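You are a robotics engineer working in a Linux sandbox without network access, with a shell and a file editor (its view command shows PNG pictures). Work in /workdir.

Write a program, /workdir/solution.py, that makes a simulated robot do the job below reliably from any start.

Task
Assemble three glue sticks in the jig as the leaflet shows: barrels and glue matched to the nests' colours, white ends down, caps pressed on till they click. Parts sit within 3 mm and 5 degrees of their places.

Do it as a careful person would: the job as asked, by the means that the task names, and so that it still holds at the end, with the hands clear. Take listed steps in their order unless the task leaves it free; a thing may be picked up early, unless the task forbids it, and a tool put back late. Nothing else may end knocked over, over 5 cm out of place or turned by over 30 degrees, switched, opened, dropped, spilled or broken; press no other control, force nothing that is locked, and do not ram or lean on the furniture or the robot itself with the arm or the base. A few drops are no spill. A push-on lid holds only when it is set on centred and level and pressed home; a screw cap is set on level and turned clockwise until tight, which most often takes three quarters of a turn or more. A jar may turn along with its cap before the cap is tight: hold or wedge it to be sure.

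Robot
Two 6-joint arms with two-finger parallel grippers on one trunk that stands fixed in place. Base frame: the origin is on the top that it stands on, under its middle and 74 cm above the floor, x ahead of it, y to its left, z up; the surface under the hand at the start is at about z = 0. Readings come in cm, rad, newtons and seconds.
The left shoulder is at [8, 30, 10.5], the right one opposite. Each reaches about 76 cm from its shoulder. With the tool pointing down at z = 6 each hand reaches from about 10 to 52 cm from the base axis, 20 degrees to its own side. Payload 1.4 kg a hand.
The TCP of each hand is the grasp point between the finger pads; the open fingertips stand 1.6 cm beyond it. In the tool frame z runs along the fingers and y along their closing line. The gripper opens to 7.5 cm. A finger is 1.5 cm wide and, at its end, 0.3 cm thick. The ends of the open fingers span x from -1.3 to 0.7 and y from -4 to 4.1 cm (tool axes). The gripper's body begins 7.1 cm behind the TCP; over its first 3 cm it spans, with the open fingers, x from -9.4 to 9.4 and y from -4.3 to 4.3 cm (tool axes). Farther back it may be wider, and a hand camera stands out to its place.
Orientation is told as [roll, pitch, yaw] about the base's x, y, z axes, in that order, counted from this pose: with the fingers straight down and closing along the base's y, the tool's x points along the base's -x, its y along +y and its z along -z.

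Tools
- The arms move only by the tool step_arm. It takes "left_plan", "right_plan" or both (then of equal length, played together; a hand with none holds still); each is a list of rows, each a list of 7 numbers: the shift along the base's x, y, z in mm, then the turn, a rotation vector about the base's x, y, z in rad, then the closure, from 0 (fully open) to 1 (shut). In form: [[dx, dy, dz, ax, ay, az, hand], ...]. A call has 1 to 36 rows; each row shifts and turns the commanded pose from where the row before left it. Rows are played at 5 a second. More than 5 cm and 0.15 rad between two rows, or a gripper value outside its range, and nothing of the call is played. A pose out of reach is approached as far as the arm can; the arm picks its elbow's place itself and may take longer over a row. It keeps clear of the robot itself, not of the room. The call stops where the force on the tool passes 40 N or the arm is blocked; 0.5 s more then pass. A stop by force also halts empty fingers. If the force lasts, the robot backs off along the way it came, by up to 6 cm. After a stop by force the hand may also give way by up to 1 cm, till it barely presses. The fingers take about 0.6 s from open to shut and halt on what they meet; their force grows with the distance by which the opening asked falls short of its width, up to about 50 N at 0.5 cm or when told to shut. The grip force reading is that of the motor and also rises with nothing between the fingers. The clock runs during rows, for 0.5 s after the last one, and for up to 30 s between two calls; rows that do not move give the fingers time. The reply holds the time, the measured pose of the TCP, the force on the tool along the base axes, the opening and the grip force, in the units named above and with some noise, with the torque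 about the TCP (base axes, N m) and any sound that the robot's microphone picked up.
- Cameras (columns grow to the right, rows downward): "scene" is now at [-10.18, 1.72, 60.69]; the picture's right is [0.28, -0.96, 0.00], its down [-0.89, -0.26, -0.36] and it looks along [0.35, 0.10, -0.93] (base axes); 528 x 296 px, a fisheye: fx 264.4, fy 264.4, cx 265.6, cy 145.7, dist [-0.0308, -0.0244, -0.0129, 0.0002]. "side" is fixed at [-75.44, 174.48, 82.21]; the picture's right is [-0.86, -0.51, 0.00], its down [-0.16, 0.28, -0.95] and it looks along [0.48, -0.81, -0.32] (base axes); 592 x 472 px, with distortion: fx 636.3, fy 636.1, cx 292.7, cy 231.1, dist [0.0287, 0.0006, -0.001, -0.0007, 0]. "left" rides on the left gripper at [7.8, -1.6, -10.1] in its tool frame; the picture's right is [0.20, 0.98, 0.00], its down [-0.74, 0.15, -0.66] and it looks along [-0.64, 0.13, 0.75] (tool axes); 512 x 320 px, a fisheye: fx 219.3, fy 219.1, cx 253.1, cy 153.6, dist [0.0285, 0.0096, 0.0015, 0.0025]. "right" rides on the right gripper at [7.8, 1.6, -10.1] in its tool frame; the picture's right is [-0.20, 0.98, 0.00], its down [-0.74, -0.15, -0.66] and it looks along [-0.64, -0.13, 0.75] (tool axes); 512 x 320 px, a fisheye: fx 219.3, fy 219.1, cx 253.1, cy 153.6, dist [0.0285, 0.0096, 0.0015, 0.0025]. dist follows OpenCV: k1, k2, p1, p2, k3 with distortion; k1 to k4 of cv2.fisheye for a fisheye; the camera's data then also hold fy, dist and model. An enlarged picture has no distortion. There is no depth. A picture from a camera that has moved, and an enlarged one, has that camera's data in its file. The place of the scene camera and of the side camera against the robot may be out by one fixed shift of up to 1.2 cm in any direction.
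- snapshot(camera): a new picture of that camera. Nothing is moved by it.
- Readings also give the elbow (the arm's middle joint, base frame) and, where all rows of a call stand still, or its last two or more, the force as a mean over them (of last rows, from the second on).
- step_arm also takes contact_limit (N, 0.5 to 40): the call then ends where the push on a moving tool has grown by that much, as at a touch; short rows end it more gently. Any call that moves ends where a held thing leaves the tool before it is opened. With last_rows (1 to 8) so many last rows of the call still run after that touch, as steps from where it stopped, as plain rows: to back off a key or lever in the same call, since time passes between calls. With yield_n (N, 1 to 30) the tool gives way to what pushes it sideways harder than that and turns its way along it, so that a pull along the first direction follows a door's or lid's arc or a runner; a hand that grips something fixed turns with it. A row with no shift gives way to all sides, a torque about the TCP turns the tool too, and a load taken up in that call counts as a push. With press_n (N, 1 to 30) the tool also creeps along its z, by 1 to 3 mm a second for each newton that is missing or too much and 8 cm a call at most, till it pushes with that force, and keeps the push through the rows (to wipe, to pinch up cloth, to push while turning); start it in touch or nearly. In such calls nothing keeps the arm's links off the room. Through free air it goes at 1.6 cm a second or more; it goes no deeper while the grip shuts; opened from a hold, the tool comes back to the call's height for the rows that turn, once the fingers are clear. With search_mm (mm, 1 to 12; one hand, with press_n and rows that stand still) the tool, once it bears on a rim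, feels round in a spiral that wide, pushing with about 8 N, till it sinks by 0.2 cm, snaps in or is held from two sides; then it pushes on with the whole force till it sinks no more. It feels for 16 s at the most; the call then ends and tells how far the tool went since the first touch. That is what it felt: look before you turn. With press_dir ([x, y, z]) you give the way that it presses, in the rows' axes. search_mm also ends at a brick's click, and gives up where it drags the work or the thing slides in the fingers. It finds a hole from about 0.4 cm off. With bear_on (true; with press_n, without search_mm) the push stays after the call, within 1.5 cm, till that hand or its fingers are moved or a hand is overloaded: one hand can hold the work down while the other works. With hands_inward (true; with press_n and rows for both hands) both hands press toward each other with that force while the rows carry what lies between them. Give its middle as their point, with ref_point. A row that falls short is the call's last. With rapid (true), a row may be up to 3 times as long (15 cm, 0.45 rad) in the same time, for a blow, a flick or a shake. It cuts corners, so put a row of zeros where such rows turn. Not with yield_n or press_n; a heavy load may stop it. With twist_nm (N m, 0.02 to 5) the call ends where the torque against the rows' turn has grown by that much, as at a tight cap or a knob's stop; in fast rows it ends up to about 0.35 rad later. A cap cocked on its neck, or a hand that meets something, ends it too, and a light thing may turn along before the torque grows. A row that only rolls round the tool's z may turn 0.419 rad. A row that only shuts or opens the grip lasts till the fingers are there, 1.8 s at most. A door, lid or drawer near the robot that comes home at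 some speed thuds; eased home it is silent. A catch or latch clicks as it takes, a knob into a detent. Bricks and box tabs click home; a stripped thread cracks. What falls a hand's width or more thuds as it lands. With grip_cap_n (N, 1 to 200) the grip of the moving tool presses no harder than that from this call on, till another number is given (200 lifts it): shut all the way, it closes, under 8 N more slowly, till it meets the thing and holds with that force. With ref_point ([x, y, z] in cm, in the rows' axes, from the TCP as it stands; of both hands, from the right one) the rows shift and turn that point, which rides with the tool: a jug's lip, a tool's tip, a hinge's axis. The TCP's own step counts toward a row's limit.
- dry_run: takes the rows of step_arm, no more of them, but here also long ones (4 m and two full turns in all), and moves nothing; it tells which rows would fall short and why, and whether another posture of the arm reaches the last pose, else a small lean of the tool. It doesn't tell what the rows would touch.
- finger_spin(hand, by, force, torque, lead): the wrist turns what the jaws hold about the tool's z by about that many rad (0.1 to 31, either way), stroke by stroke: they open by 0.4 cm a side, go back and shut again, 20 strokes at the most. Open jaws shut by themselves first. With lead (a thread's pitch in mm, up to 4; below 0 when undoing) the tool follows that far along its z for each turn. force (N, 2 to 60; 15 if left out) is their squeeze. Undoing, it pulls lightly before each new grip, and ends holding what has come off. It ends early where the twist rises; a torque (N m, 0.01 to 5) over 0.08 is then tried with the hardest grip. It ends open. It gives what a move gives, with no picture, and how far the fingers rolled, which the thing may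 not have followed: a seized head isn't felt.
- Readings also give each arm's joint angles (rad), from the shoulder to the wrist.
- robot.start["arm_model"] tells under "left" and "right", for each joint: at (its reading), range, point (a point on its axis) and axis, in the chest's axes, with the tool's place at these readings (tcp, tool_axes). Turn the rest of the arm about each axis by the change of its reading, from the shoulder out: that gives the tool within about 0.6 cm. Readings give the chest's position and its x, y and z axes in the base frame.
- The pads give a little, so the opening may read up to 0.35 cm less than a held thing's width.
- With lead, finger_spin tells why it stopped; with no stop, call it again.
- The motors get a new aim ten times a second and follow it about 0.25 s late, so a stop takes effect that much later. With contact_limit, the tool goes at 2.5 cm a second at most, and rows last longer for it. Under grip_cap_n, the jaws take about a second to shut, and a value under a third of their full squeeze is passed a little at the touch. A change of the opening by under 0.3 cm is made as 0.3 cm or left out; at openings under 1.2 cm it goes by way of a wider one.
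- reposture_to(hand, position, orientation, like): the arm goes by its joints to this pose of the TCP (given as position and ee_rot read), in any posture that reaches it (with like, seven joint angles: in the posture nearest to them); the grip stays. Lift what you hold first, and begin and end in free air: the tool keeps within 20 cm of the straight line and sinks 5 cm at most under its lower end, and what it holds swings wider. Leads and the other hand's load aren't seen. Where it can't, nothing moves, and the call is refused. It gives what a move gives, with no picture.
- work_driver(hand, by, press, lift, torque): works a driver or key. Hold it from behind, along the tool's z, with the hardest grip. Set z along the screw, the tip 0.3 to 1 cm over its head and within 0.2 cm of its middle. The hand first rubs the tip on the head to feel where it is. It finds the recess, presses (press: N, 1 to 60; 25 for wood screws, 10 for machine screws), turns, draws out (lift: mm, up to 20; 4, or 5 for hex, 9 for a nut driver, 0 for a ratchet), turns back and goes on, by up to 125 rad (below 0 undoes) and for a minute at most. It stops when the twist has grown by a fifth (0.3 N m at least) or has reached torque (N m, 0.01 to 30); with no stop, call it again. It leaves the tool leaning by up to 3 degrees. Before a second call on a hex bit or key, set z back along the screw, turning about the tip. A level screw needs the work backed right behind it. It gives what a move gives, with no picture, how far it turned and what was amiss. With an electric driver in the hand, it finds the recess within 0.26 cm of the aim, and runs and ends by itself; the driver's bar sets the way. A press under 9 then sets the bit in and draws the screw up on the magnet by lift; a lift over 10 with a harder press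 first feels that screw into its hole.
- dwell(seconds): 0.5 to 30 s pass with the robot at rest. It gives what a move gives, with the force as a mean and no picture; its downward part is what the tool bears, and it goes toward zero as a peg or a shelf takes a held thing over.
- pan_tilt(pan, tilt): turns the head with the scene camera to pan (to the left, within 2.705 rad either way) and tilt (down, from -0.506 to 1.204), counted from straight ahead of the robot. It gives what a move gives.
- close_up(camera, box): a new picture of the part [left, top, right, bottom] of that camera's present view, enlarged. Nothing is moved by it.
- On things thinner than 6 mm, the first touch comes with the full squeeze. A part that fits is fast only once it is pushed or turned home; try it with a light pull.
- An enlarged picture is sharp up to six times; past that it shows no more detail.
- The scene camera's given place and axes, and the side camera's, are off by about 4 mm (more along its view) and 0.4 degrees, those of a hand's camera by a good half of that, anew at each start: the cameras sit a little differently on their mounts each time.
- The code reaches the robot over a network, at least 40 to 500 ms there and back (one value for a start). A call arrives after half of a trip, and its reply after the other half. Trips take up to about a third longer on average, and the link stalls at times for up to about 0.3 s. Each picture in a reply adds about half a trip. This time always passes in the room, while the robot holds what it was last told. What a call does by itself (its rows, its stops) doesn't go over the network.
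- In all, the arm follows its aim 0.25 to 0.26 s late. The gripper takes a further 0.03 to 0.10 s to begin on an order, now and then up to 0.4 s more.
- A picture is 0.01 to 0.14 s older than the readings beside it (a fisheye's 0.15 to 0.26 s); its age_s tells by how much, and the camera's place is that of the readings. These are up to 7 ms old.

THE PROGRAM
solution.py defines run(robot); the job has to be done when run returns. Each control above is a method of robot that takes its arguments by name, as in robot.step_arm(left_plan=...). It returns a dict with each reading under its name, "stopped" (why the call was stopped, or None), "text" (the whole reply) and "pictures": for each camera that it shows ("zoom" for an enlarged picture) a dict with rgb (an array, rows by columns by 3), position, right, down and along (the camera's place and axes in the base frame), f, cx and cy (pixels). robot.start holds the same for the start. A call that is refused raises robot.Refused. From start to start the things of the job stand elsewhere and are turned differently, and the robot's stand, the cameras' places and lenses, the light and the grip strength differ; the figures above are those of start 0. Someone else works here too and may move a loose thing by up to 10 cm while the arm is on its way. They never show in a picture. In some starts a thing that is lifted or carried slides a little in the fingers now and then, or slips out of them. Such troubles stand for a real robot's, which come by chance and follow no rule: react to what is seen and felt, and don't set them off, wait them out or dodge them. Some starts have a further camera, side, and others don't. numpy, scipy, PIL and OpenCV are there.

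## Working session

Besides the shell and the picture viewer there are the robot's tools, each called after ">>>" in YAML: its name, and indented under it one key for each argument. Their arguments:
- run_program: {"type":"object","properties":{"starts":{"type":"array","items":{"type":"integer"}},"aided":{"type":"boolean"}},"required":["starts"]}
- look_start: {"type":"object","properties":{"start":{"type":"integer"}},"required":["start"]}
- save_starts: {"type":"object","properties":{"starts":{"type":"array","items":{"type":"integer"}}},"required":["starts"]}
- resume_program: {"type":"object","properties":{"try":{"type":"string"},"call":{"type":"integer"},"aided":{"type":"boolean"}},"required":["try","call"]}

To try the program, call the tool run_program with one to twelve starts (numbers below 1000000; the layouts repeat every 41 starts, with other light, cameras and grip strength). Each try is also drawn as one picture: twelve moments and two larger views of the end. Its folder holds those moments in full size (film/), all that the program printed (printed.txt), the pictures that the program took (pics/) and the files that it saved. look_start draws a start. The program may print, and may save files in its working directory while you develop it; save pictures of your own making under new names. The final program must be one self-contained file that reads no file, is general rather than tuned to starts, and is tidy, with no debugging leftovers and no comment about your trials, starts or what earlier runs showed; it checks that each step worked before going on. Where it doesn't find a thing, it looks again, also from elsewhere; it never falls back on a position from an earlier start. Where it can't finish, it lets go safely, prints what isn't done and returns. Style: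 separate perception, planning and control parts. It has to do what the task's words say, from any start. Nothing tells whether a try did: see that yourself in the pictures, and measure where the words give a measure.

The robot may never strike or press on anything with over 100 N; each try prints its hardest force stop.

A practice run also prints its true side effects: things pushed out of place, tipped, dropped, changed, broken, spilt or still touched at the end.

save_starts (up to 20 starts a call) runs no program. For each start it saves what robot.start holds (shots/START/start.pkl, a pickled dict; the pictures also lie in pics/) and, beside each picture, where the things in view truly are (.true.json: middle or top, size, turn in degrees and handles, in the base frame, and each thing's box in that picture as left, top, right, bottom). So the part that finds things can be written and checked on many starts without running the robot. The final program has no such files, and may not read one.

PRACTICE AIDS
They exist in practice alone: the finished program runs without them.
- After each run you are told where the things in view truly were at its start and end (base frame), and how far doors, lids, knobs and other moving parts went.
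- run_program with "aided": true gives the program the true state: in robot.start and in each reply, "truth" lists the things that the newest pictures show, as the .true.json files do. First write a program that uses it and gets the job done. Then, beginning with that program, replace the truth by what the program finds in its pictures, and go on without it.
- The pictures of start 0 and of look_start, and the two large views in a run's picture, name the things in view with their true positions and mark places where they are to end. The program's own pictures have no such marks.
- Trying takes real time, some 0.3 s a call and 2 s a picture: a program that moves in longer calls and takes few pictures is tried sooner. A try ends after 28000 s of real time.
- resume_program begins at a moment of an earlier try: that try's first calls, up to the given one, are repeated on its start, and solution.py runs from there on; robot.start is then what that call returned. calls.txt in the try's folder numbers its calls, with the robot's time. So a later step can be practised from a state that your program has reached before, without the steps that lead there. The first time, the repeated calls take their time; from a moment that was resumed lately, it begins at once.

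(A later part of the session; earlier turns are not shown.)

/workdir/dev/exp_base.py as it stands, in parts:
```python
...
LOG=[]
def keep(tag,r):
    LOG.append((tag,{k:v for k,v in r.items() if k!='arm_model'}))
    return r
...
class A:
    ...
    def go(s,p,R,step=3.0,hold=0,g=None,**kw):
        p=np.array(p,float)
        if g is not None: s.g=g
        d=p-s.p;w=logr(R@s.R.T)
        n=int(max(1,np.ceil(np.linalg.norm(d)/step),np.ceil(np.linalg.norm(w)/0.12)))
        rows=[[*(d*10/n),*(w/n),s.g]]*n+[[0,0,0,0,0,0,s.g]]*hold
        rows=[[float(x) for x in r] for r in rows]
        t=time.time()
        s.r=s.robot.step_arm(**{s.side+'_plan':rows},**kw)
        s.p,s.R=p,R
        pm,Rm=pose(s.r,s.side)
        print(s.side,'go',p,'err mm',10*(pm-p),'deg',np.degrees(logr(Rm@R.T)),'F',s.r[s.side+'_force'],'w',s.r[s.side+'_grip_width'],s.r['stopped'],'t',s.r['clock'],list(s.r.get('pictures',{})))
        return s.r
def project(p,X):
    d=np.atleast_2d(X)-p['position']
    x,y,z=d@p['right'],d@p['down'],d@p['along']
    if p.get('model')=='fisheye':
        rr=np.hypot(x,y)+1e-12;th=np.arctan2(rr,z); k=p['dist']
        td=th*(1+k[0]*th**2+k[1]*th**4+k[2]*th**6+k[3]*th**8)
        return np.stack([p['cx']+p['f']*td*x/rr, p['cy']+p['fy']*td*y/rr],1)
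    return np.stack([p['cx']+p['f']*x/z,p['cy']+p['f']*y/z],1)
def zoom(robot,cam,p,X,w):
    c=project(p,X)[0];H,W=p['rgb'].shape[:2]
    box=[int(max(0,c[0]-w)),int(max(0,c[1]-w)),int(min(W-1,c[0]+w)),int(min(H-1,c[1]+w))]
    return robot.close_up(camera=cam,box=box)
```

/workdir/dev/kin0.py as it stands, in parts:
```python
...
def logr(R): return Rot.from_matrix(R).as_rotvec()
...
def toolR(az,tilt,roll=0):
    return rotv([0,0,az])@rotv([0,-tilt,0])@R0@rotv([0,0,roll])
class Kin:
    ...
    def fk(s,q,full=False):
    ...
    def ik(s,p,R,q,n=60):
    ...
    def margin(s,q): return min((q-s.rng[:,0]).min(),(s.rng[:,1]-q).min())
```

```bash
cd /workdir; head -c 4500 runs/006_start0/printed.txt; ls runs/006_start0 runs/006_start0/pics | head -60; ls; python3 -c "
import cv2,numpy as np,glob
fs=sorted(glob.glob('runs/006_start0/pics/0[1-9]*.png'))
print(fs)
ims=[cv2.imread(f) for f in fs]; print([i.shape for i in ims])
ims=[cv2.resize(cv2.copyMakeBorder(i,0,512-i.shape[0],0,512-i.shape[1],0),(400,400)) for i in ims]
cv2.imwrite('view/m.png',np.hstack([np.vstack(ims[r*3:r*3+3]) for r in range(4)]))
"
```

```text
right go [ 40.  -29.6  18. ] err mm [ 0.4  0.7 -0.8] deg [-0.107  0.63   0.185] F [1.8, -0.4, 0.9] w 7.51 None t 1.5 []
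clock: 1.5
left_position: [39.65, 29.61, 10.44]
left_ee_rot: [-0.005, 0.025, 0.002]
left_force: [0.6, -0.1, 0.3]
left_torque: [-0.01, -0.04, -0.01]
left_grip_width: 7.51
left_grasp_force: 0.1
left_joint angles: [0.007, 0.445, 0.0, 1.365, 1.356, 1.566, 0.009]
left_elbow: [19.41, 29.91, 34.3]
right_position: [40.04, -29.53, 17.92]
right_ee_rot: [-0.002, -0.389, 0.004]
right_force: [1.8, -0.4, 0.9]
right_torque: [0.03, 0.03, 0.03]
right_grip_width: 7.51
right_grasp_force: 0.1
right_joint angles: [0.016, 0.087, 0.0, 1.524, 1.141, 1.576, 0.01]
right_elbow: [10.3, -29.9, 36.81]
right joints allow a turn about the tool's z of: [2.094, -2.094]
chest position: [0.01, -0.01, 10.53]
chest axes: [[1.0, 0.0, 0.0], [0.0, 1.0, 0.0], [0.0, 0.0, 1.0]]
head pan, tilt: [0.288, 1.201]
right go [ 40.  -29.6  18. ] err mm [ 0.5  0.2 -0.9] deg [-0.001  0.688  0.115] F [1.3, 0.2, 1.5] w 7.51 None t 2.8 []
clock: 2.8
left_position: [39.65, 29.62, 10.44]
left_ee_rot: [-0.005, 0.025, 0.002]
left_force: [0.0, -0.2, -0.4]
left_mean force: [-0.03, 0.0, -0.09]
left_torque: [-0.05, 0.0, 0.02]
left_grip_width: 7.51
left_grasp_force: 0.2
left_joint angles: [0.007, 0.445, 0.0, 1.365, 1.356, 1.566, 0.009]
left_elbow: [19.41, 29.91, 34.3]
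right_position: [40.05, -29.58, 17.91]
right_ee_rot: [0.0, -0.388, 0.002]
right_force: [1.3, 0.2, 1.5]
right_mean force: [0.24, 0.03, 0.12]
right_torque: [-0.04, 0.03, -0.02]
right_grip_width: 7.51
right_grasp_force: 0.1
right_joint angles: [0.014, 0.087, 0.0, 1.524, 1.143, 1.574, 0.01]
right_elbow: [10.3, -29.9, 36.81]
right joints allow a turn about the tool's z of: [2.094, -2.094]
chest position: [0.01, -0.01, 10.53]
chest axes: [[1.0, 0.0, 0.0], [0.0, 1.0, 0.0], [0.0, 0.0, 1.0]]
head pan, tilt: [0.288, 1.201]
right go [ 40.  -29.6  18. ] err mm [ 0.5  0.2 -0.9] deg [-0.001  0.688  0.115] F [0.6, -0.1, 0.4] w 7.51 None t 4.2 []
clock: 5.9
left_position: [39.65, 29.62, 10.44]
left_ee_rot: [-0.005, 0.025, 0.002]
left_force: [-1.0, 0.6, -1.6]
left_mean force: [-0.07, 0.15, 0.03]
left_torque: [0.0, -0.01, 0.02]
left_grip_width: 7.51
left_grasp_force: 0.1
left_joint angles: [0.007, 0.445, 0.0, 1.365, 1.356, 1.566, 0.009]
left_elbow: [19.41, 29.91, 34.3]
right_position: [40.05, -29.58, 17.91]
right_ee_rot: [0.0, -0.388, 0.002]
right_force: [1.0, -0.2, -0.8]
right_mean force: [0.61, -0.03, 0.28]
right_torque: [0.01, 0.03, 0.0]
right_grip_width: 7.51
right_grasp_force: 0.2
right_joint angles: [0.014, 0.087, 0.0, 1.524, 1.143, 1.574, 0.01]
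right_elbow: [10.3, -29.9, 36.81]
chest position: [0.01, -0.01, 10.53]
chest axes: [[1.0, 0.0, 0.0], [0.0, 1.0, 0.0], [0.0, 0.0, 1.0]]
head pan, tilt: [0.288, 1.201]
right go [ 40.1 -29.6  18. ] err mm [-0.4  0.8 -1. ] deg [-0.001  0.63   0.229] F [2.7, -0.9, 2.0] w 7.51 None t 7.0 []
right go [ 40.2 -29.6  18. ] err mm [-1.3  0.3 -1.1] deg [-0.001  0.688  0.172] F [-1.0, 0.3, -0.5] w 7.51 None t 7.9 []
right go [ 40.3 -29.6  18. ] err mm [-1.8  0.3 -0.9] deg [-0.001  0.63   0.172] F [0.1, 0.1, -0.4] w 7.51 None t 8.9 []
right go [ 40.4 -29.6  18. ] err mm [-1.5  0.6 -0.2] deg [-0.001  0.401  0.172] F [-1.6, -0.8, -0.6] w 7.51 None t 9.8 []
right go [ 40.5 -29.6  18. ] err mm [-2.   0.8  0.5] deg [0.105 0.229 0.216] F [2.7, -0.4, 1.0] w 7.51 None t 10.8 []
right go [ 40.3 -29.6  18. ] err mm [-0.3 -0.1 -0.3] deg [0.105 0.401 0.159] F [1.7, 0.0, 0.6] w 7.51 None t 11.7 []
right go [ 40.1 -29.6  18. ] err mm [ 0.2 -0.4 -0.8] deg [0.106 0.516 0.044] F [3.8, 1.1, 3.3] w 7.51 None t 12.7 []
right go [ 39.9 -29.6  18. ] err mm [-0.6 -0.6 -1.3] deg [0.106 0.516 0.044] F [2.3, 0.6, 2.7] w 7.51 None t 13.6 []
right go [ 39.9 -29.4  18. ] err mm [-0.4 -0.8 -1.3] deg [-0.001  0.516  0.115] F [0.4, 0.2, -0.8] w 7.51 None t 14.6 []
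right go [ 39.9 -29.2  18. ] err mm [-0.5 -1.  -1.2] deg [0.158 0.516 0.181] F [1.1, -0.7, 0.8] w 7.51 None t 15.5 []
right go [ 39.9 -29.   18. ] err mm [-0.2 -0.4 -1.5] deg [0.264 0.401 0.225] F [-2.9, -0.6, -3.0] w 7.51 None t 16.5 []
right go [ 39.9 -29.2  18. ] err mm [ 0.   1.  -1.3] deg [0.264 0.401 0.111] F [0.5, -0.5, -0.3] w 7.51 None t 17.4 []
right go [ 39.9 -29.4  18. ] err mm [-0.1  1.1 -1.4] deg [ 0.265  0.401 -0.004] F [3.5, 1.0, 2.2] w 7.51 None t 18.3 []
right go [ 39.9 -29.6  18. ] err mm [ 0.1  1.2 -0.8] deg [ 0.211  0.229 -0.026] F [1.2, 0.5, 0.7] w 7.51 None t 19.3 []
right go [ 39.9 -29.6  18.2] err mm [ 0.2  1.1 -2.1] deg [ 0.211  0.runs/006_start0:
calls.txt
film
film.png
log.pkl
pics
printed.txt
solution.py

runs/006_start0/pics:
000_left.json
000_left.png
000_right.json
000_right.png
000_scene.json
000_scene.png
000_side.json
000_side.png
034_right.json
034_right.png
035_zoom.json
035_zoom.png
036_zoom.json
036_zoom.png
039_right.json
039_right.png
040_zoom.json
040_zoom.png
041_zoom.json
041_zoom.png
043_right.json
043_right.png
044_zoom.json
044_zoom.png
045_zoom.json
045_zoom.png
048_right.json
048_right.png
049_zoom.json
049_zoom.png
050_zoom.json
050_zoom.png
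dev
pics
runs
shots
solution.py
start0
view
['runs/006_start0/pics/034_right.png', 'runs/006_start0/pics/035_zoom.png', 'runs/006_start0/pics/036_zoom.png', 'runs/006_start0/pics/039_right.png', 'runs/006_start0/pics/040_zoom.png', 'runs/006_start0/pics/041_zoom.png', 'runs/006_start0/pics/043_right.png', 'runs/006_start0/pics/044_zoom.png', 'runs/006_start0/pics/045_zoom.png', 'runs/006_start0/pics/048_right.png', 'runs/006_start0/pics/049_zoom.png', 'runs/006_start0/pics/050_zoom.png']
[(320, 512, 3), (512, 512, 3), (512, 512, 3), (320, 512, 3), (512, 512, 3), (512, 512, 3), (320, 512, 3), (512, 512, 3), (512, 512, 3), (320, 512, 3), (512, 512, 3), (512, 512, 3)]
```

View /workdir/view/m.png

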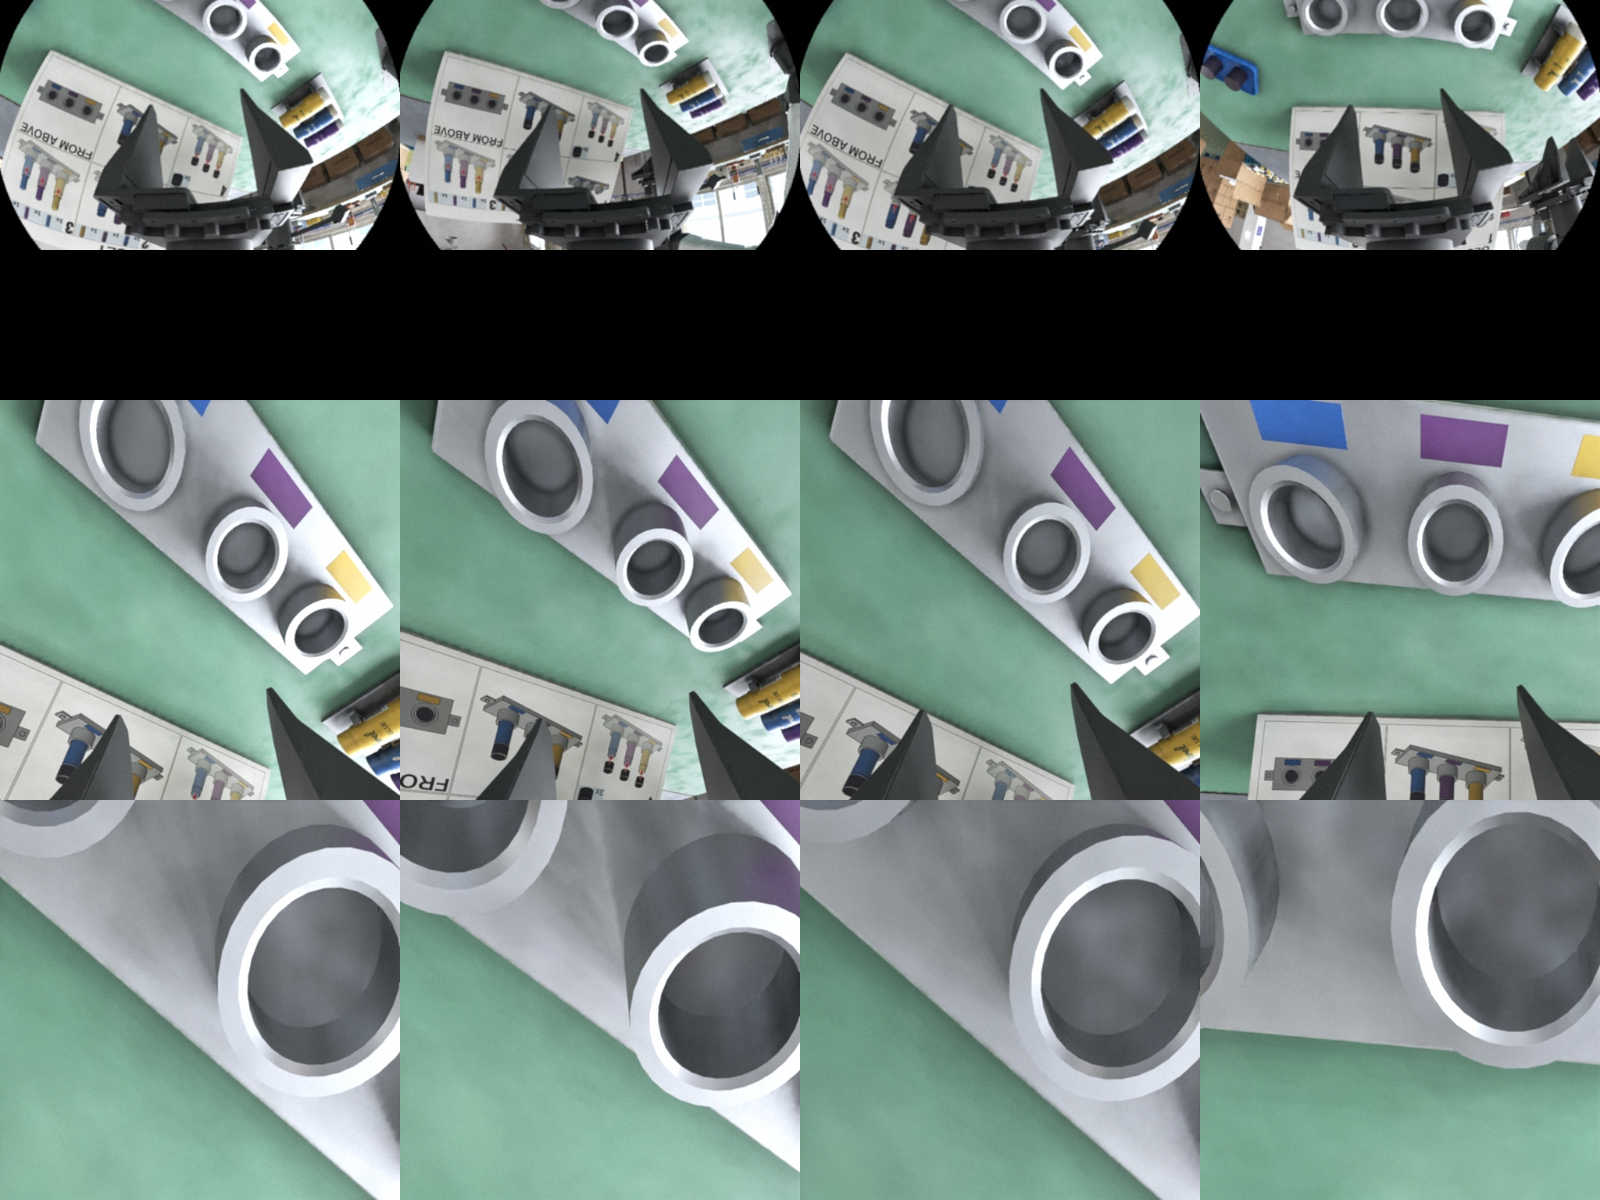

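```bash
cd /workdir/dev; cat > /tmp/a.py <<'EOF'
import sys; sys.path.insert(0,'/workdir/dev')
exec(open('/workdir/dev/kin0.py').read()); exec(open('/workdir/dev/exp_base.py').read())
import json,glob
ims=[]
for i in range(41):
    s=pickle.load(open(f'/workdir/shots/{i}/start.pkl','rb'))
    p=s['pictures']['scene']
    T={t['name']:t for f in glob.glob(f'/workdir/shots/{i}/pics/*.true.json') for t in json.load(open(f))['things']}
    yj=T['blue stick barrel']['centre'][1]-29
    xs,ys=np.meshgrid(np.arange(38,20,-0.15),np.arange(yj+41,yj-16,-0.15),indexing='ij')
    uv=project(p,np.stack([xs.ravel(),ys.ravel(),np.full(xs.size,2.0)],1)).reshape(*xs.shape,2).astype(np.float32)
    im=cv2.remap(p['rgb'],uv[...,0],uv[...,1],cv2.INTER_CUBIC)[:,:,::-1].copy()
    cv2.putText(im,str(i),(2,14),0,0.5,(0,0,255),1)
    ims.append(im)
ims+= [ims[0]*0]*3
cv2.imwrite('/workdir/view/m.png',np.vstack([np.hstack(ims[r*4:r*4+4]) for r in range(11)]))
EOF
python3 /tmp/a.py
```

```text
(no output)
```

View /workdir/view/m.png

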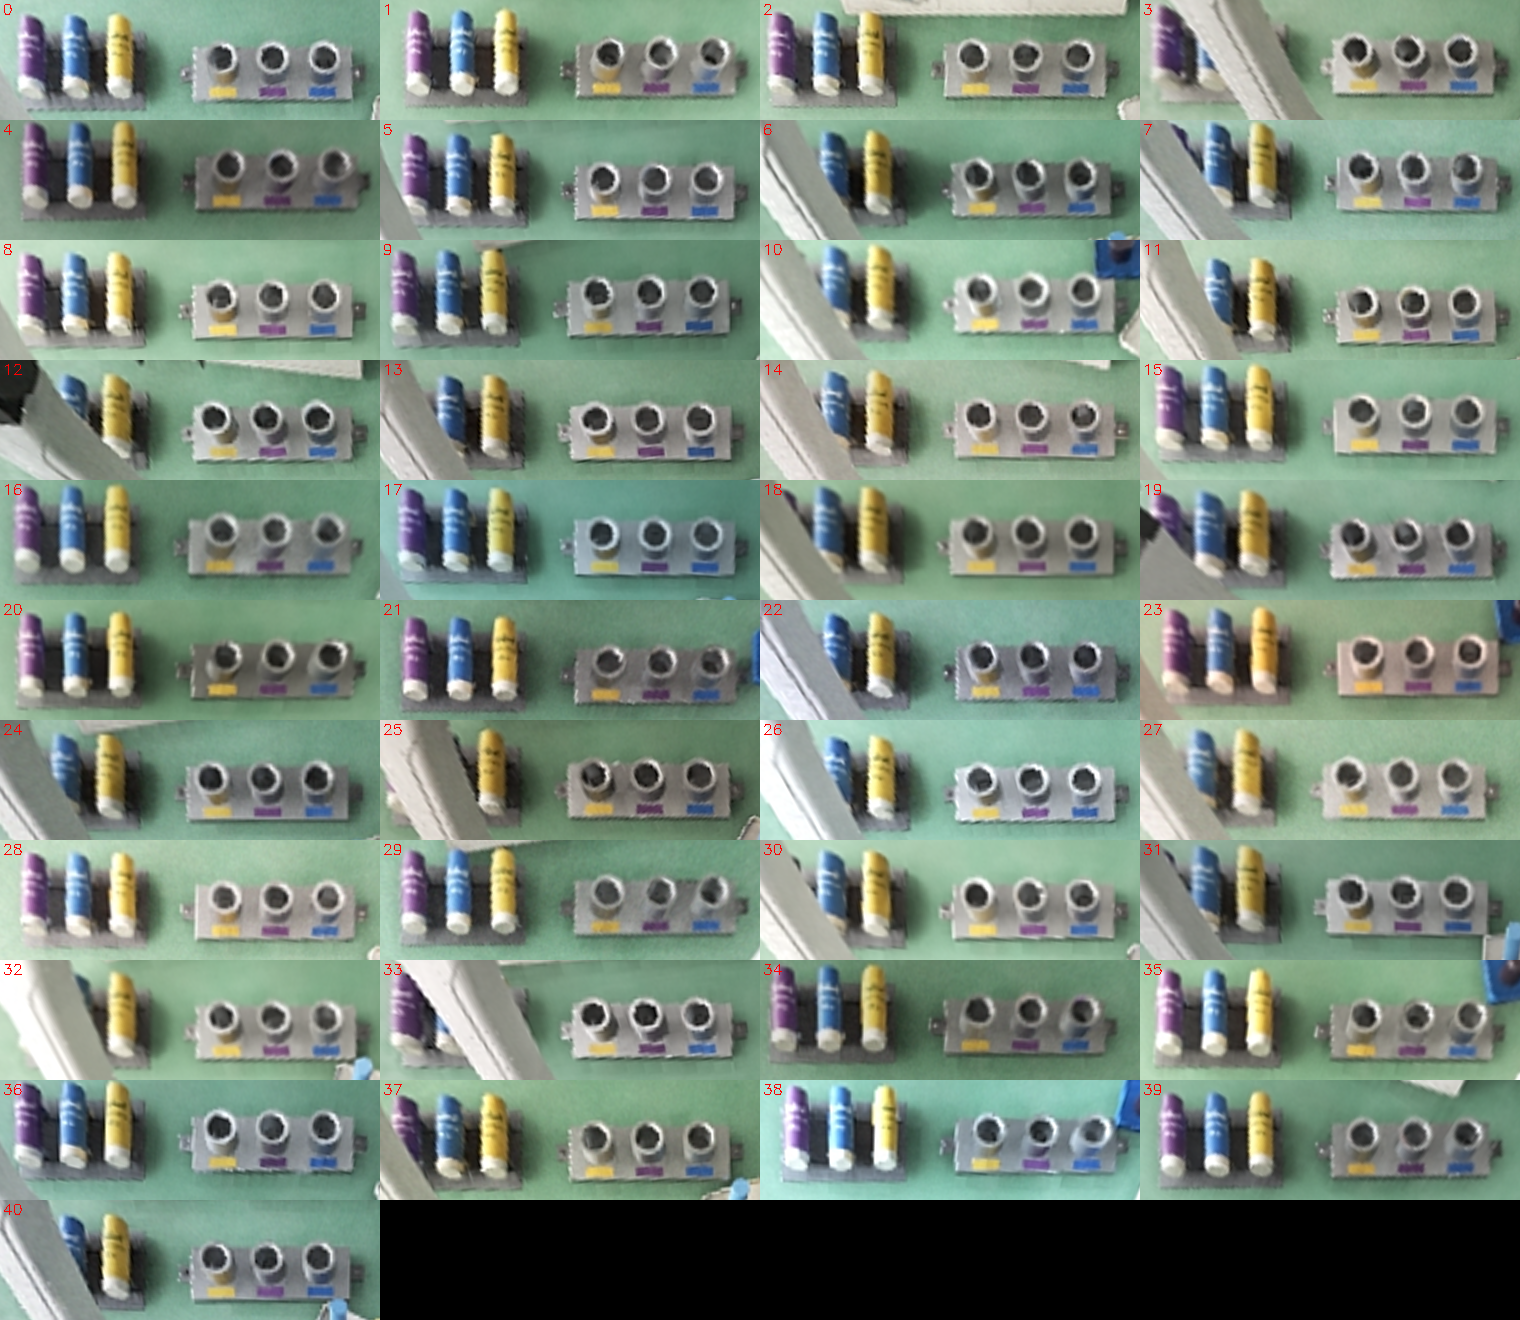

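```bash
cd /workdir/dev; cat > /tmp/a.py <<'EOF'
import sys,json
exec(open('/workdir/dev/kin0.py').read()); exec(open('/workdir/dev/exp_base.py').read())
def load(run,n):
    import glob
    f=glob.glob(f'/workdir/runs/{run}/pics/{n:03d}_*.json')[0]
    p={k:(np.array(v) if isinstance(v,list) else v) for k,v in json.load(open(f)).items()}
    p['rgb']=cv2.imread(f[:-4]+'png')[:,:,::-1]; return p
def back(p,u,v,z):
    d=p['along']+p['right']*(u-p['cx'])/p['f']+p['down']*(v-p['cy'])/p['f']
    return p['position']+d*(z-p['position'][2])/d[2]
p=load('005_start0',8)
for n,u,v,z in (('plate',1122-1056,773-528,1.2),('plate',1521-1056,772-528,1.2),('plate',1108-1056,897-528,1.2),('plate',1537-1056,896-528,1.2),('lab',1153-1056,866-528,1.2),('lab',1224-1056,888-528,1.2),('lab',1287-1056,866-528,1.2),('lab',1357-1056,888-528,1.2),('rim',1188-1056,796-528,4.2),('rim',1321-1056,796-528,4.2),('rim',1455-1056,796-528,4.2),('rimL',1279-1056,796-528,4.2),('rimR',1364-1056,796-528,4.2)):
    print(n,back(p,u,v,z))
p=load('005_start0',9)
for n,u,v,z in (('ywhite',385,1381-1056,2.6),('bwhite',265,1381-1056,2.6),('pwhite',146,1381-1056,2.6)): print(n,back(p,u,v,z))
a=cv2.resize(cv2.imread('/workdir/runs/005_start0/pics/008_zoom.png')[200:420],None,fx=2.8,fy=2.8,interpolation=cv2.INTER_CUBIC)
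b=cv2.resize(cv2.imread('/workdir/runs/005_start0/pics/009_zoom.png')[130:400],None,fx=2.8,fy=2.8,interpolation=cv2.INTER_CUBIC)
cv2.imwrite('/workdir/view/m.png',np.vstack([a,b]))
EOF
python3 /tmp/a.py
```

```text
plate [31.353 12.032  1.2  ]
plate [ 31.415 -11.928   1.2  ]
plate [23.338 11.929  1.2  ]
plate [ 23.391 -11.942   1.2  ]
lab [25.229  9.602  1.2  ]
lab [23.878  5.505  1.2  ]
lab [25.226  2.008  1.2  ]
lab [23.876 -1.933  1.2  ]
rim [27.98   7.569  4.2  ]
rim [27.977  0.08   4.2  ]
rim [27.975 -7.464  4.2  ]
rimL [27.978  2.445  4.2  ]
rimR [27.977 -2.341  4.2  ]
ywhite [23.798 22.509  2.6  ]
bwhite [23.8   29.101  2.6  ]
pwhite [23.802 35.638  2.6  ]
```

View /workdir/view/m.png

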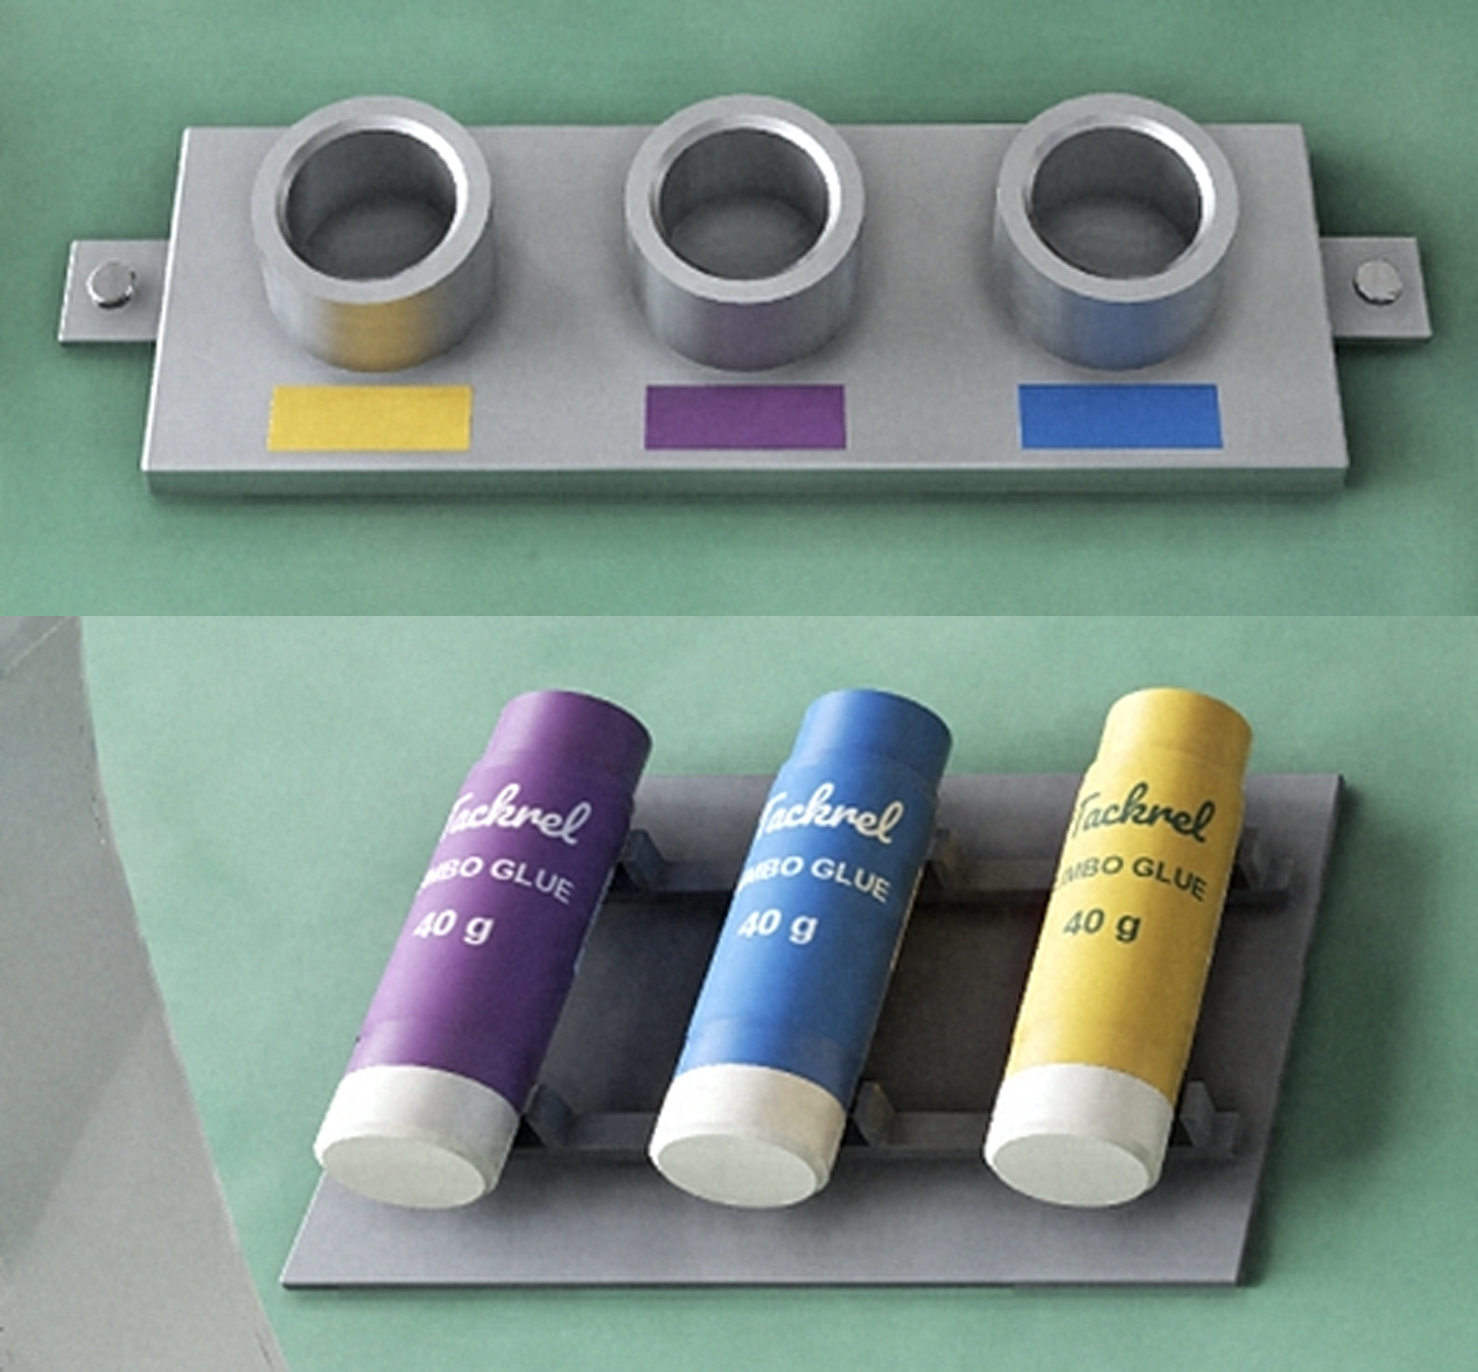

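```bash
cd /workdir/dev; cat >> exp_base.py <<'EOF'
STD=('clock','left_','right_','chest','head pan')
def extra(r): return [l for l in r['text'].split('\n') if not l.startswith(STD) and 'joints allow' not in l]
class B:
    def __init__(s,robot,side):
        s.robot=robot;s.side=side;s.r=robot.start;s.K=Kin(robot.start,side);s.g=0.0
    @property
    def q(s): return np.array(s.r[s.side+'_joint angles'])[s.K.idx]
    @property
    def pose(s): return pose(s.r,s.side)
    def send(s,rows,**kw):
        for i in range(0,len(rows),36):
            s.r=s.robot.step_arm(**{s.side+'_plan':[[float(x) for x in r] for r in rows[i:i+36]]},**kw)
            if extra(s.r): print('   >>',extra(s.r))
            if s.r['stopped']: break
        return s.r
    def goq(s,q,hold=1):
        q0=s.q;n=int(max(2,np.abs(q-q0).max()/0.06))
        P=[s.K.fk(q0+(q-q0)*t) for t in np.linspace(0,1,n+1)]
        rows=[[*(10*(b[0]-a[0])),*logr(b[1]@a[1].T),s.g] for a,b in zip(P,P[1:])]
        s.send(rows+[[0]*6+[s.g]]*hold)
        p,R=P[-1];pm,Rm=s.pose
        print(s.side,'goq',p,'err mm',10*(pm-p),'deg',np.degrees(logr(Rm@R.T)),'dq',s.q-q,s.r['stopped'],s.r['clock'])
    def goj(s,p,R,**k):
        q,e=s.K.ik(np.array(p,float),R,s.q)
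        if e>0.05 or s.K.margin(q)<0.05: print('unreachable',p); return False
        s.goq(q,**k); return True
    def rel(s,d,w=(0,0,0),step=3.0,hold=0,g=None,**kw):
        if g is not None: s.g=g
        d=np.array(d,float);w=np.array(w,float)
        n=int(max(1,np.ceil(np.linalg.norm(d)/step),np.ceil(np.linalg.norm(w)/0.1)))
        r=s.send([[*(d*10/n),*(w/n),s.g]]*n+[[0]*6+[s.g]]*hold,**kw)
        print(s.side,'rel',d,'->',s.pose[0],r[s.side+'_ee_rot'],'F',r[s.side+'_force'],r.get(s.side+'_mean force'),'w',r[s.side+'_grip_width'],r[s.side+'_grasp_force'],r['stopped'],r['clock'])
        return r
    def gol(s,p,R,**kw):
        pm,Rm=s.pose
        return s.rel(np.array(p)-pm,logr(R@Rm.T),**kw)
EOF
cat > e2.py <<'EOF'
def run(robot):
    r=robot.pan_tilt(pan=0.0,tilt=0.9)
    yj=[t for t in robot.start['truth'] if t['name']=='blue stick barrel'][0]['centre'][1]-29
    J=np.array([27,yj,3.0])
    r=keep('scene',robot.snapshot(camera='scene')); sp=r['pictures']['scene']
    keep('jig scene',zoom(robot,'scene',sp,J,60))
    for side,sg in (('left',1),('right',-1)):
        a=B(robot,side)
        a.goj([36,30*sg,22],toolR(0,0.5))
        home=a.q
        az0=np.arctan2(yj-30*sg,21)
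        for daz,t,D,roll in ((0,0.3,24,0),(0.6*sg,0.3,24,0),(0.9*sg,0.3,24,0),(0.9*sg,0.1,20,0),(0.6*sg,0.6,24,0),(0,0.6,24,0),(0,0.6,24,0.4),(0,0.6,24,-0.4),(-0.4*sg,0.5,24,0),(0,0.3,24,0)):
            R=toolR(az0+daz,t,roll)
            cam=np.array([7.8,-1.6*sg,-10.1])
            v=np.array([-np.sin(0.2),0.1*sg,np.cos(0.2)])
            p=J-R@(cam+D*v)
            if not a.goj(p,R): continue
            r=keep('snap '+side,robot.snapshot(camera=side))
            keep('jig '+side,zoom(robot,side,r['pictures'][side],J,130))
        if side=='left' and abs(yj)<1:
            for p,R in (([26,0,24],toolR(-1.57,0.9)),([26,0,24],toolR(-0.5,0.5)),([26,0,24],toolR(-1.57,1.3,-0.9)),([26,0,24],toolR(-1.57,1.3,0.7))):
                if a.goj(p,R):
                    keep('grip',zoom(robot,'scene',sp,a.pose[0]-10*a.pose[1][:,2],100))
        a.goq(home)
    pickle.dump(LOG,open('log.pkl','wb'))
EOF
cat kin0.py exp_base.py e2.py > ../solution.py
```

```text
(no output)
```

>>> run_program:
  starts: [0,17,13]
  aided: true

```text
start 0: the program ran to its end; ended at 103 s after 75 calls; force stops 0; side effects: none; picture: runs/007_start0/film.png
truly, at the start (base frame, cm): yellow stick barrel middle [28.9, 22.5, 2.6], turned -90.0 degrees; yellow glue core middle [19.0, -25.0, 4.8], turned -98.0 degrees; purple stick barrel middle [28.9, 35.5, 2.6], turned -90.0 degrees; purple glue core middle [18.1, -31.0, 4.8], turned -98.0 degrees; blue stick barrel middle [28.9, 29.0, 2.6], turned -90.0 degrees; blue glue core middle [19.8, -19.1, 4.8], turned -98.0 degrees; jumbo stick cap middle [37.9, -28.7, 1.9], turned -121.0 degrees; jumbo stick cap middle [34.9, -33.9, 1.9], turned -121.0 degrees; jumbo stick cap middle [31.8, -39.0, 1.9], turned -121.0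 degrees; stick cap tray middle [34.9, -33.9, 0.6], turned -121.0 degrees; glue core tray middle [19.0, -25.0, 0.6], turned -98.0 degrees; leaflet middle [55.0, 1.7, 13.3], turned -86.0 degrees
truly, at the end (base frame, cm): yellow stick barrel middle [28.9, 22.5, 2.6], turned -90.0 degrees; yellow glue core middle [19.0, -25.0, 4.8], turned -98.0 degrees; purple stick barrel middle [28.9, 35.5, 2.6], turned -90.0 degrees; purple glue core middle [18.1, -31.0, 4.8], turned -98.0 degrees; blue stick barrel middle [28.9, 29.0, 2.6], turned -90.0 degrees; blue glue core middle [19.8, -19.1, 4.8], turned -98.0 degrees; jumbo stick cap middle [37.9, -28.7, 1.9], turned -121.0 degrees; jumbo stick cap middle [34.9, -33.9, 1.9], turned -121.0 degrees; jumbo stick cap middle [31.8, -39.0, 1.9], turned -121.0 degrees; stick cap tray middle [34.9, -33.9, 0.6], turned -121.0 degrees; glue core tray middle [19.0, -25.0, 0.6], turned -98.0 degrees; leaflet middle [55.0, 1.7, 13.3], turned -86.0 degrees
62 ] deg [-0.579 -0.069 -0.655] dq [ 0.003 -0.008  0.006 -0.008 -0.007 -0.008] None 38.9
left goq [26.  0. 24.] err mm [ 0.   0.5 -2.3] deg [1.086 0.332 0.344] dq [ 0.006  0.009 -0.012  0.017  0.015  0.003] None 42.3
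left goq [26.  0. 24.] err mm [ 0.6 -0.   0.4] deg [-0.584 -0.332 -0.652] dq [-0.004 -0.012  0.014 -0.018 -0.006 -0.013] None 47.0
left goq [26.  0. 24.] err mm [-1.  -1.1 -1.7] deg [0.95  0.218 0.276] dq [ 0.011  0.    -0.01   0.026  0.02  -0.005] None 52.1
left goq [26.  0. 24.] err mm [ 0.604  0.597 -0.402] deg [-0.056  0.548 -0.394] dq [-0.01   0.006 -0.006  0.007 -0.018  0.001] None 58.3
left goq [36.01  30.021 21.966] err mm [ 0.903 -0.411  0.338] deg [ 0.095 -0.018 -1.155] dq [ 0.     0.004 -0.005  0.002 -0.009 -0.017] None 62.8
right goq [ 36. -30.  22.] err mm [-1.   0.9 -0.8] deg [-0.     0.287 -0.   ] dq [0.002 0.001 0.001 0.004 0.002 0.002] None 65.6
right goq [25.731 -0.418 16.718] err mm [ 1.692 -0.02   1.624] deg [ 0.672 -0.138 -0.147] dq [-0.007 -0.007  0.002 -0.007 -0.005 -0.003] None 69.7
right goq [25.717  0.372 16.719] err mm [-1.667  0.084 -0.185] deg [0.296 0.298 0.516] dq [-0.    -0.005  0.005 -0.002 -0.01  -0.005] None 73.4
right goq [25.884  0.734 16.718] err mm [-0.041 -0.243 -0.281] deg [-0.109 -0.007  0.134] dq [-0.001 -0.001 -0.001  0.002  0.001 -0.002] None 76.0
right goq [29.83   0.571 12.836] err mm [ 0.604 -0.308 -0.457] deg [-0.389 -0.194 -0.217] dq [ 0.001  0.003 -0.006  0.006  0.009  0.003] None 78.4
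right goq [21.968 -1.04  15.789] err mm [-0.276  1.098 -2.592] deg [-0.26   0.698 -0.462] dq [-0.003  0.012 -0.008  0.008 -0.009  0.008] None 82.0
right goq [23.434 -3.7   15.789] err mm [-0.137  0.697  0.407] deg [ 0.234 -0.566 -0.117] dq [ 0.005 -0.005  0.005 -0.009  0.01   0.004] None 86.1
right goq [24.487 -4.365 15.83 ] err mm [ 0.234 -0.055  0.498] deg [ 0.333 -0.348  0.614] dq [-0.003 -0.006  0.004 -0.007 -0.007 -0.012] None 88.8
right goq [22.258 -3.431 15.478] err mm [-0.575  0.414 -0.484] deg [-0.063  0.72  -0.575] dq [-0.004  0.007 -0.007  0.009 -0.006  0.011] None 92.2
right goq [25.428 -3.523 16.232] err mm [-0.983 -0.369 -0.421] deg [ 0.08  -0.735  0.068] dq [ 0.006 -0.012  0.015 -0.01   0.008 -0.001] None 94.8
right goq [25.731 -0.418 16.718] err mm [0.79  0.178 0.521] deg [0.344 0.094 0.196] dq [-0.005  0.    -0.003 -0.    -0.007 -0.006] None 97.8
right goq [ 35.891 -29.952  21.9  ] err mm [ 0.287  0.12  -2.102] deg [-0.304  0.776  0.09 ] dq [ 0.004  0.012 -0.007  0.009  0.007  0.   ] None 102.7

start 17: the program ran to its end; ended at 86 s after 75 calls; force stops 0; side effects: none; picture: runs/007_start17/film.png
truly, at the start (base frame, cm): yellow stick barrel middle [28.9, 22.5, 2.6], turned -90.0 degrees; yellow glue core middle [15.3, -15.8, 4.8], turned -94.0 degrees; purple stick barrel middle [28.9, 35.5, 2.6], turned -90.0 degrees; purple glue core middle [14.8, -21.8, 4.8], turned -94.0 degrees; blue stick barrel middle [28.9, 29.0, 2.6], turned -90.0 degrees; blue glue core middle [15.7, -9.8, 4.8], turned -94.0 degrees; jumbo stick cap middle [30.4, -25.7, 1.9], turned -80.0 degrees; jumbo stick cap middle [31.5, -31.6, 1.9], turned -80.0 degrees; jumbo stick cap middle [32.6, -37.5, 1.9], turned -80.0 degrees; stick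 cap tray middle [31.5, -31.6, 0.6], turned -80.0 degrees; glue core tray middle [15.3, -15.8, 0.6], turned -94.0 degrees; leaflet middle [58.2, 0.0, 13.3], turned -89.0 degrees
truly, at the end (base frame, cm): yellow stick barrel middle [28.9, 22.5, 2.6], turned -90.0 degrees; yellow glue core middle [15.3, -15.8, 4.8], turned -94.0 degrees; purple stick barrel middle [28.9, 35.5, 2.6], turned -90.0 degrees; purple glue core middle [14.8, -21.8, 4.8], turned -94.0 degrees; blue stick barrel middle [28.9, 29.0, 2.6], turned -90.0 degrees; blue glue core middle [15.7, -9.8, 4.8], turned -94.0 degrees; jumbo stick cap middle [30.4, -25.7, 1.9], turned -80.0 degrees; jumbo stick cap middle [31.5, -31.6, 1.9], turned -80.0 degrees; jumbo stick cap middle [32.6, -37.5, 1.9], turned -80.0 degrees; stick cap tray middle [31.5, -31.6, 0.6], turned -80.0 degrees; glue core tray middle [15.3, -15.8, 0.6], turned -94.0 degrees; leaflet middle [58.2, 0.0, 13.3], turned -89.0 degrees
deg [-0.547  0.286 -0.568] dq [-0.002 -0.008  0.01  -0.007 -0.014 -0.01 ] None 31.8
left goq [26.  0. 24.] err mm [-0.3 -1.3 -1.2] deg [0.801 0.185 0.407] dq [ 0.01   0.007 -0.009  0.008  0.017  0.01 ] None 34.7
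left goq [26.  0. 24.] err mm [0.  0.4 1.1] deg [-0.392 -0.504 -0.399] dq [ 0.    -0.014  0.016 -0.015  0.001 -0.008] None 39.0
left goq [26.  0. 24.] err mm [-0.5 -0.9 -0.7] deg [0.791 0.135 0.232] dq [ 0.006  0.002 -0.009  0.021  0.013 -0.008] None 43.9
left goq [26.  0. 24.] err mm [2.004 0.497 1.598] deg [ 0.086  0.353 -0.077] dq [-0.01   0.008 -0.013  0.012 -0.012 -0.001] None 49.6
left goq [35.988 29.932 21.919] err mm [-2.281 -1.616 -0.691] deg [-0.109 -0.196 -0.751] dq [ 0.003 -0.016  0.017 -0.007 -0.007 -0.009] None 53.6
right goq [ 36. -30.  22.] err mm [ 0.8  0.4 -0.3] deg [-0.151  0.344  0.033] dq [ 0.004  0.006 -0.005  0.005  0.004  0.001] None 56.2
right goq [25.731 -0.418 16.718] err mm [-0.508 -0.72   0.424] deg [ 0.421 -0.095 -0.067] dq [ 0.    -0.01   0.011 -0.009 -0.003  0.002] None 60.2
right goq [25.717  0.372 16.718] err mm [ 2.433 -0.716  1.416] deg [ 0.215  0.204 -0.033] dq [-0.008  0.003 -0.008  0.003 -0.006 -0.006] None 63.2
right goq [25.884  0.734 16.718] err mm [-1.241  0.657 -0.981] deg [-0.     0.     0.053] dq [ 0.004 -0.     0.004 -0.003  0.001  0.004] None 65.2
right goq [29.83   0.571 12.836] err mm [ 0.204 -0.707  3.643] deg [-0.194 -0.585 -0.085] dq [ 0.004 -0.003 -0.008  0.009  0.011  0.004] None 66.8
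right goq [21.968 -1.04  15.789] err mm [ 0.424  0.598 -3.792] deg [-0.108  1.244 -0.182] dq [-0.011  0.012 -0.002  0.002 -0.02   0.002] None 69.9
right goq [23.434 -3.7   15.789] err mm [ 0.563 -0.003  0.807] deg [ 0.14  -0.5   -0.117] dq [ 0.005 -0.005  0.004 -0.006  0.009  0.003] None 73.1
right goq [24.487 -4.365 15.83 ] err mm [ 1.133 -0.655  0.398] deg [-0.095 -0.578  0.773] dq [-0.002 -0.003  0.002 -0.003 -0.003 -0.018] None 75.1
right goq [22.258 -3.431 15.478] err mm [ 0.325 -0.186  1.016] deg [ 0.56   0.626 -0.571] dq [-0.007 -0.002 -0.002 -0.    -0.011  0.009] None 77.9
right goq [25.428 -3.523 16.232] err mm [-0.783 -0.369 -1.521] deg [-0.201 -0.677  0.07 ] dq [ 0.009 -0.008  0.014 -0.012  0.013  0.001] None 79.7
right goq [25.731 -0.418 16.718] err mm [ 0.49  -1.222  0.92 ] deg [0.532 0.563 0.291] dq [-0.009 -0.005  0.003 -0.    -0.017 -0.009] None 82.1
right goq [ 36.036 -29.944  21.931] err mm [ 0.545  1.443 -0.808] deg [-0.448  0.266 -0.406] dq [ 0.011  0.007 -0.003  0.003  0.014  0.012] None 86.3

start 13: the program ran to its end; ended at 82 s after 58 calls; force stops 0; side effects: none; picture: runs/007_start13/film.png
truly, at the start (base frame, cm): yellow stick barrel middle [28.9, 32.5, 2.6], turned -90.0 degrees; yellow glue core middle [18.6, -12.7, 4.8], turned -72.0 degrees; purple stick barrel middle [28.9, 45.5, 2.6], turned -90.0 degrees; purple glue core middle [20.4, -18.4, 4.8], turned -72.0 degrees; blue stick barrel middle [28.9, 39.0, 2.6], turned -90.0 degrees; blue glue core middle [16.7, -7.0, 4.8], turned -72.0 degrees; jumbo stick cap middle [33.6, -15.0, 1.9], turned -82.0 degrees; jumbo stick cap middle [34.4, -20.9, 1.9], turned -82.0 degrees; jumbo stick cap middle [35.3, -26.9, 1.9], turned -82.0 degrees; stick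 cap tray middle [34.4, -20.9, 0.6], turned -82.0 degrees; glue core tray middle [18.6, -12.7, 0.6], turned -72.0 degrees; leaflet middle [57.9, 3.5, 13.3], turned -90.0 degrees
truly, at the end (base frame, cm): yellow stick barrel middle [28.9, 32.5, 2.6], turned -90.0 degrees; yellow glue core middle [18.6, -12.7, 4.8], turned -72.0 degrees; purple stick barrel middle [28.9, 45.5, 2.6], turned -90.0 degrees; purple glue core middle [20.4, -18.4, 4.8], turned -72.0 degrees; blue stick barrel middle [28.9, 39.0, 2.6], turned -90.0 degrees; blue glue core middle [16.7, -7.0, 4.8], turned -72.0 degrees; jumbo stick cap middle [33.6, -15.0, 1.9], turned -82.0 degrees; jumbo stick cap middle [34.4, -20.9, 1.9], turned -82.0 degrees; jumbo stick cap middle [35.3, -26.9, 1.9], turned -82.0 degrees; stick cap tray middle [34.4, -20.9, 0.6], turned -82.0 degrees; glue core tray middle [18.6, -12.7, 0.6], turned -72.0 degrees; leaflet middle [57.9, 3.5, 13.3], turned -90.0 degrees
 0.117] dq [ 0.001 -0.003  0.     0.007  0.012  0.   ] None 18.5
left goq [21.861 10.024 15.789] err mm [ 2.986 -1.341 -1.093] deg [-0.194  0.901  0.178] dq [-0.022  0.013 -0.008 -0.006 -0.021 -0.012] None 22.1
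left goq [22.773 12.921 15.789] err mm [-2.225 -0.914  1.907] deg [-0.158 -0.166  0.115] dq [ 0.013 -0.007 -0.002  0.005  0.008  0.012] None 26.6
left goq [21.673 12.426 15.479] err mm [-0.127 -0.761  0.414] deg [-0.426  0.336 -0.256] dq [-0.007 -0.001 -0.002 -0.001 -0.013 -0.005] None 29.6
left goq [23.673 13.781 15.83 ] err mm [-0.834  1.79  -3.801] deg [ 0.672 -0.208 -0.397] dq [ 0.002 -0.004  0.014 -0.003  0.006 -0.011] None 33.2
left goq [24.763 13.143 16.232] err mm [ 2.073 -0.827  1.878] deg [-0.658 -0.071  0.635] dq [-0.007  0.001 -0.005 -0.006 -0.005  0.007] None 37.6
left goq [25.674 10.158 16.718] err mm [-1.135 -0.284  0.018] deg [-0.276  0.266 -0.634] dq [-0.002 -0.003  0.003 -0.002 -0.011 -0.01 ] None 41.1
left goq [35.859 29.878 21.905] err mm [-0.989 -1.377 -1.251] deg [ 0.244  0.725 -0.   ] dq [ 0.008  0.007 -0.005  0.011  0.007  0.005] None 45.8
right goq [ 36. -30.  22.] err mm [ 0.   0.5 -1.2] deg [-0.     0.458  0.115] dq [ 0.002  0.005 -0.003  0.005  0.     0.   ] None 48.8
right goq [25.794  9.425 16.718] err mm [-1.144 -0.346  1.719] deg [ 0.761 -0.276  0.015] dq [ 0.001 -0.024  0.035 -0.024 -0.002 -0.001] None 53.4
unreachable [25.68  10.206 16.718]
unreachable [25.8   10.587 16.718]
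unreachable [29.734 10.925 12.836]
right goq [22.14   8.33  15.789] err mm [ 1.697 -0.796 -2.591] deg [-0.909  0.49  -0.003] dq [-0.006  0.015 -0.015  0.016 -0.006 -0.005] None 57.7
right goq [23.932  5.878 15.789] err mm [-1.122  1.025  0.107] deg [ 0.345  0.405 -0.237] dq [ 0.001  0.     0.    -0.001 -0.004  0.009] None 61.9
right goq [25.061  5.352 15.83 ] err mm [-0.011 -0.017  0.899] deg [-0.011 -0.436  0.186] dq [ 0.002 -0.001 -0.002 -0.001  0.004 -0.004] None 64.9
right goq [22.731  5.994 15.478] err mm [ 0.886 -0.544  0.017] deg [ 0.07   0.506 -0.193] dq [-0.006  0.002 -0.005  0.004 -0.009  0.004] None 69.1
right goq [25.888  6.306 16.232] err mm [-1.282 -1.259  1.579] deg [ 0.407 -0.638 -0.237] dq [ 0.005 -0.018  0.02  -0.014  0.009  0.005] None 72.2
right goq [25.794  9.424 16.718] err mm [1.657 0.655 0.92 ] deg [0.582 0.252 0.535] dq [-0.005 -0.001 -0.    -0.007 -0.012 -0.011] None 76.2
right goq [ 35.992 -29.931  21.906] err mm [ 0.781  0.611 -3.261] deg [-0.097  0.951 -0.275] dq [ 0.005  0.016 -0.006  0.007  0.005  0.007] None 81.8
```

```bash
ls /workdir/runs
```

```text
002_start1
005_start0
006_start0
007_start0
007_start13
007_start17
```

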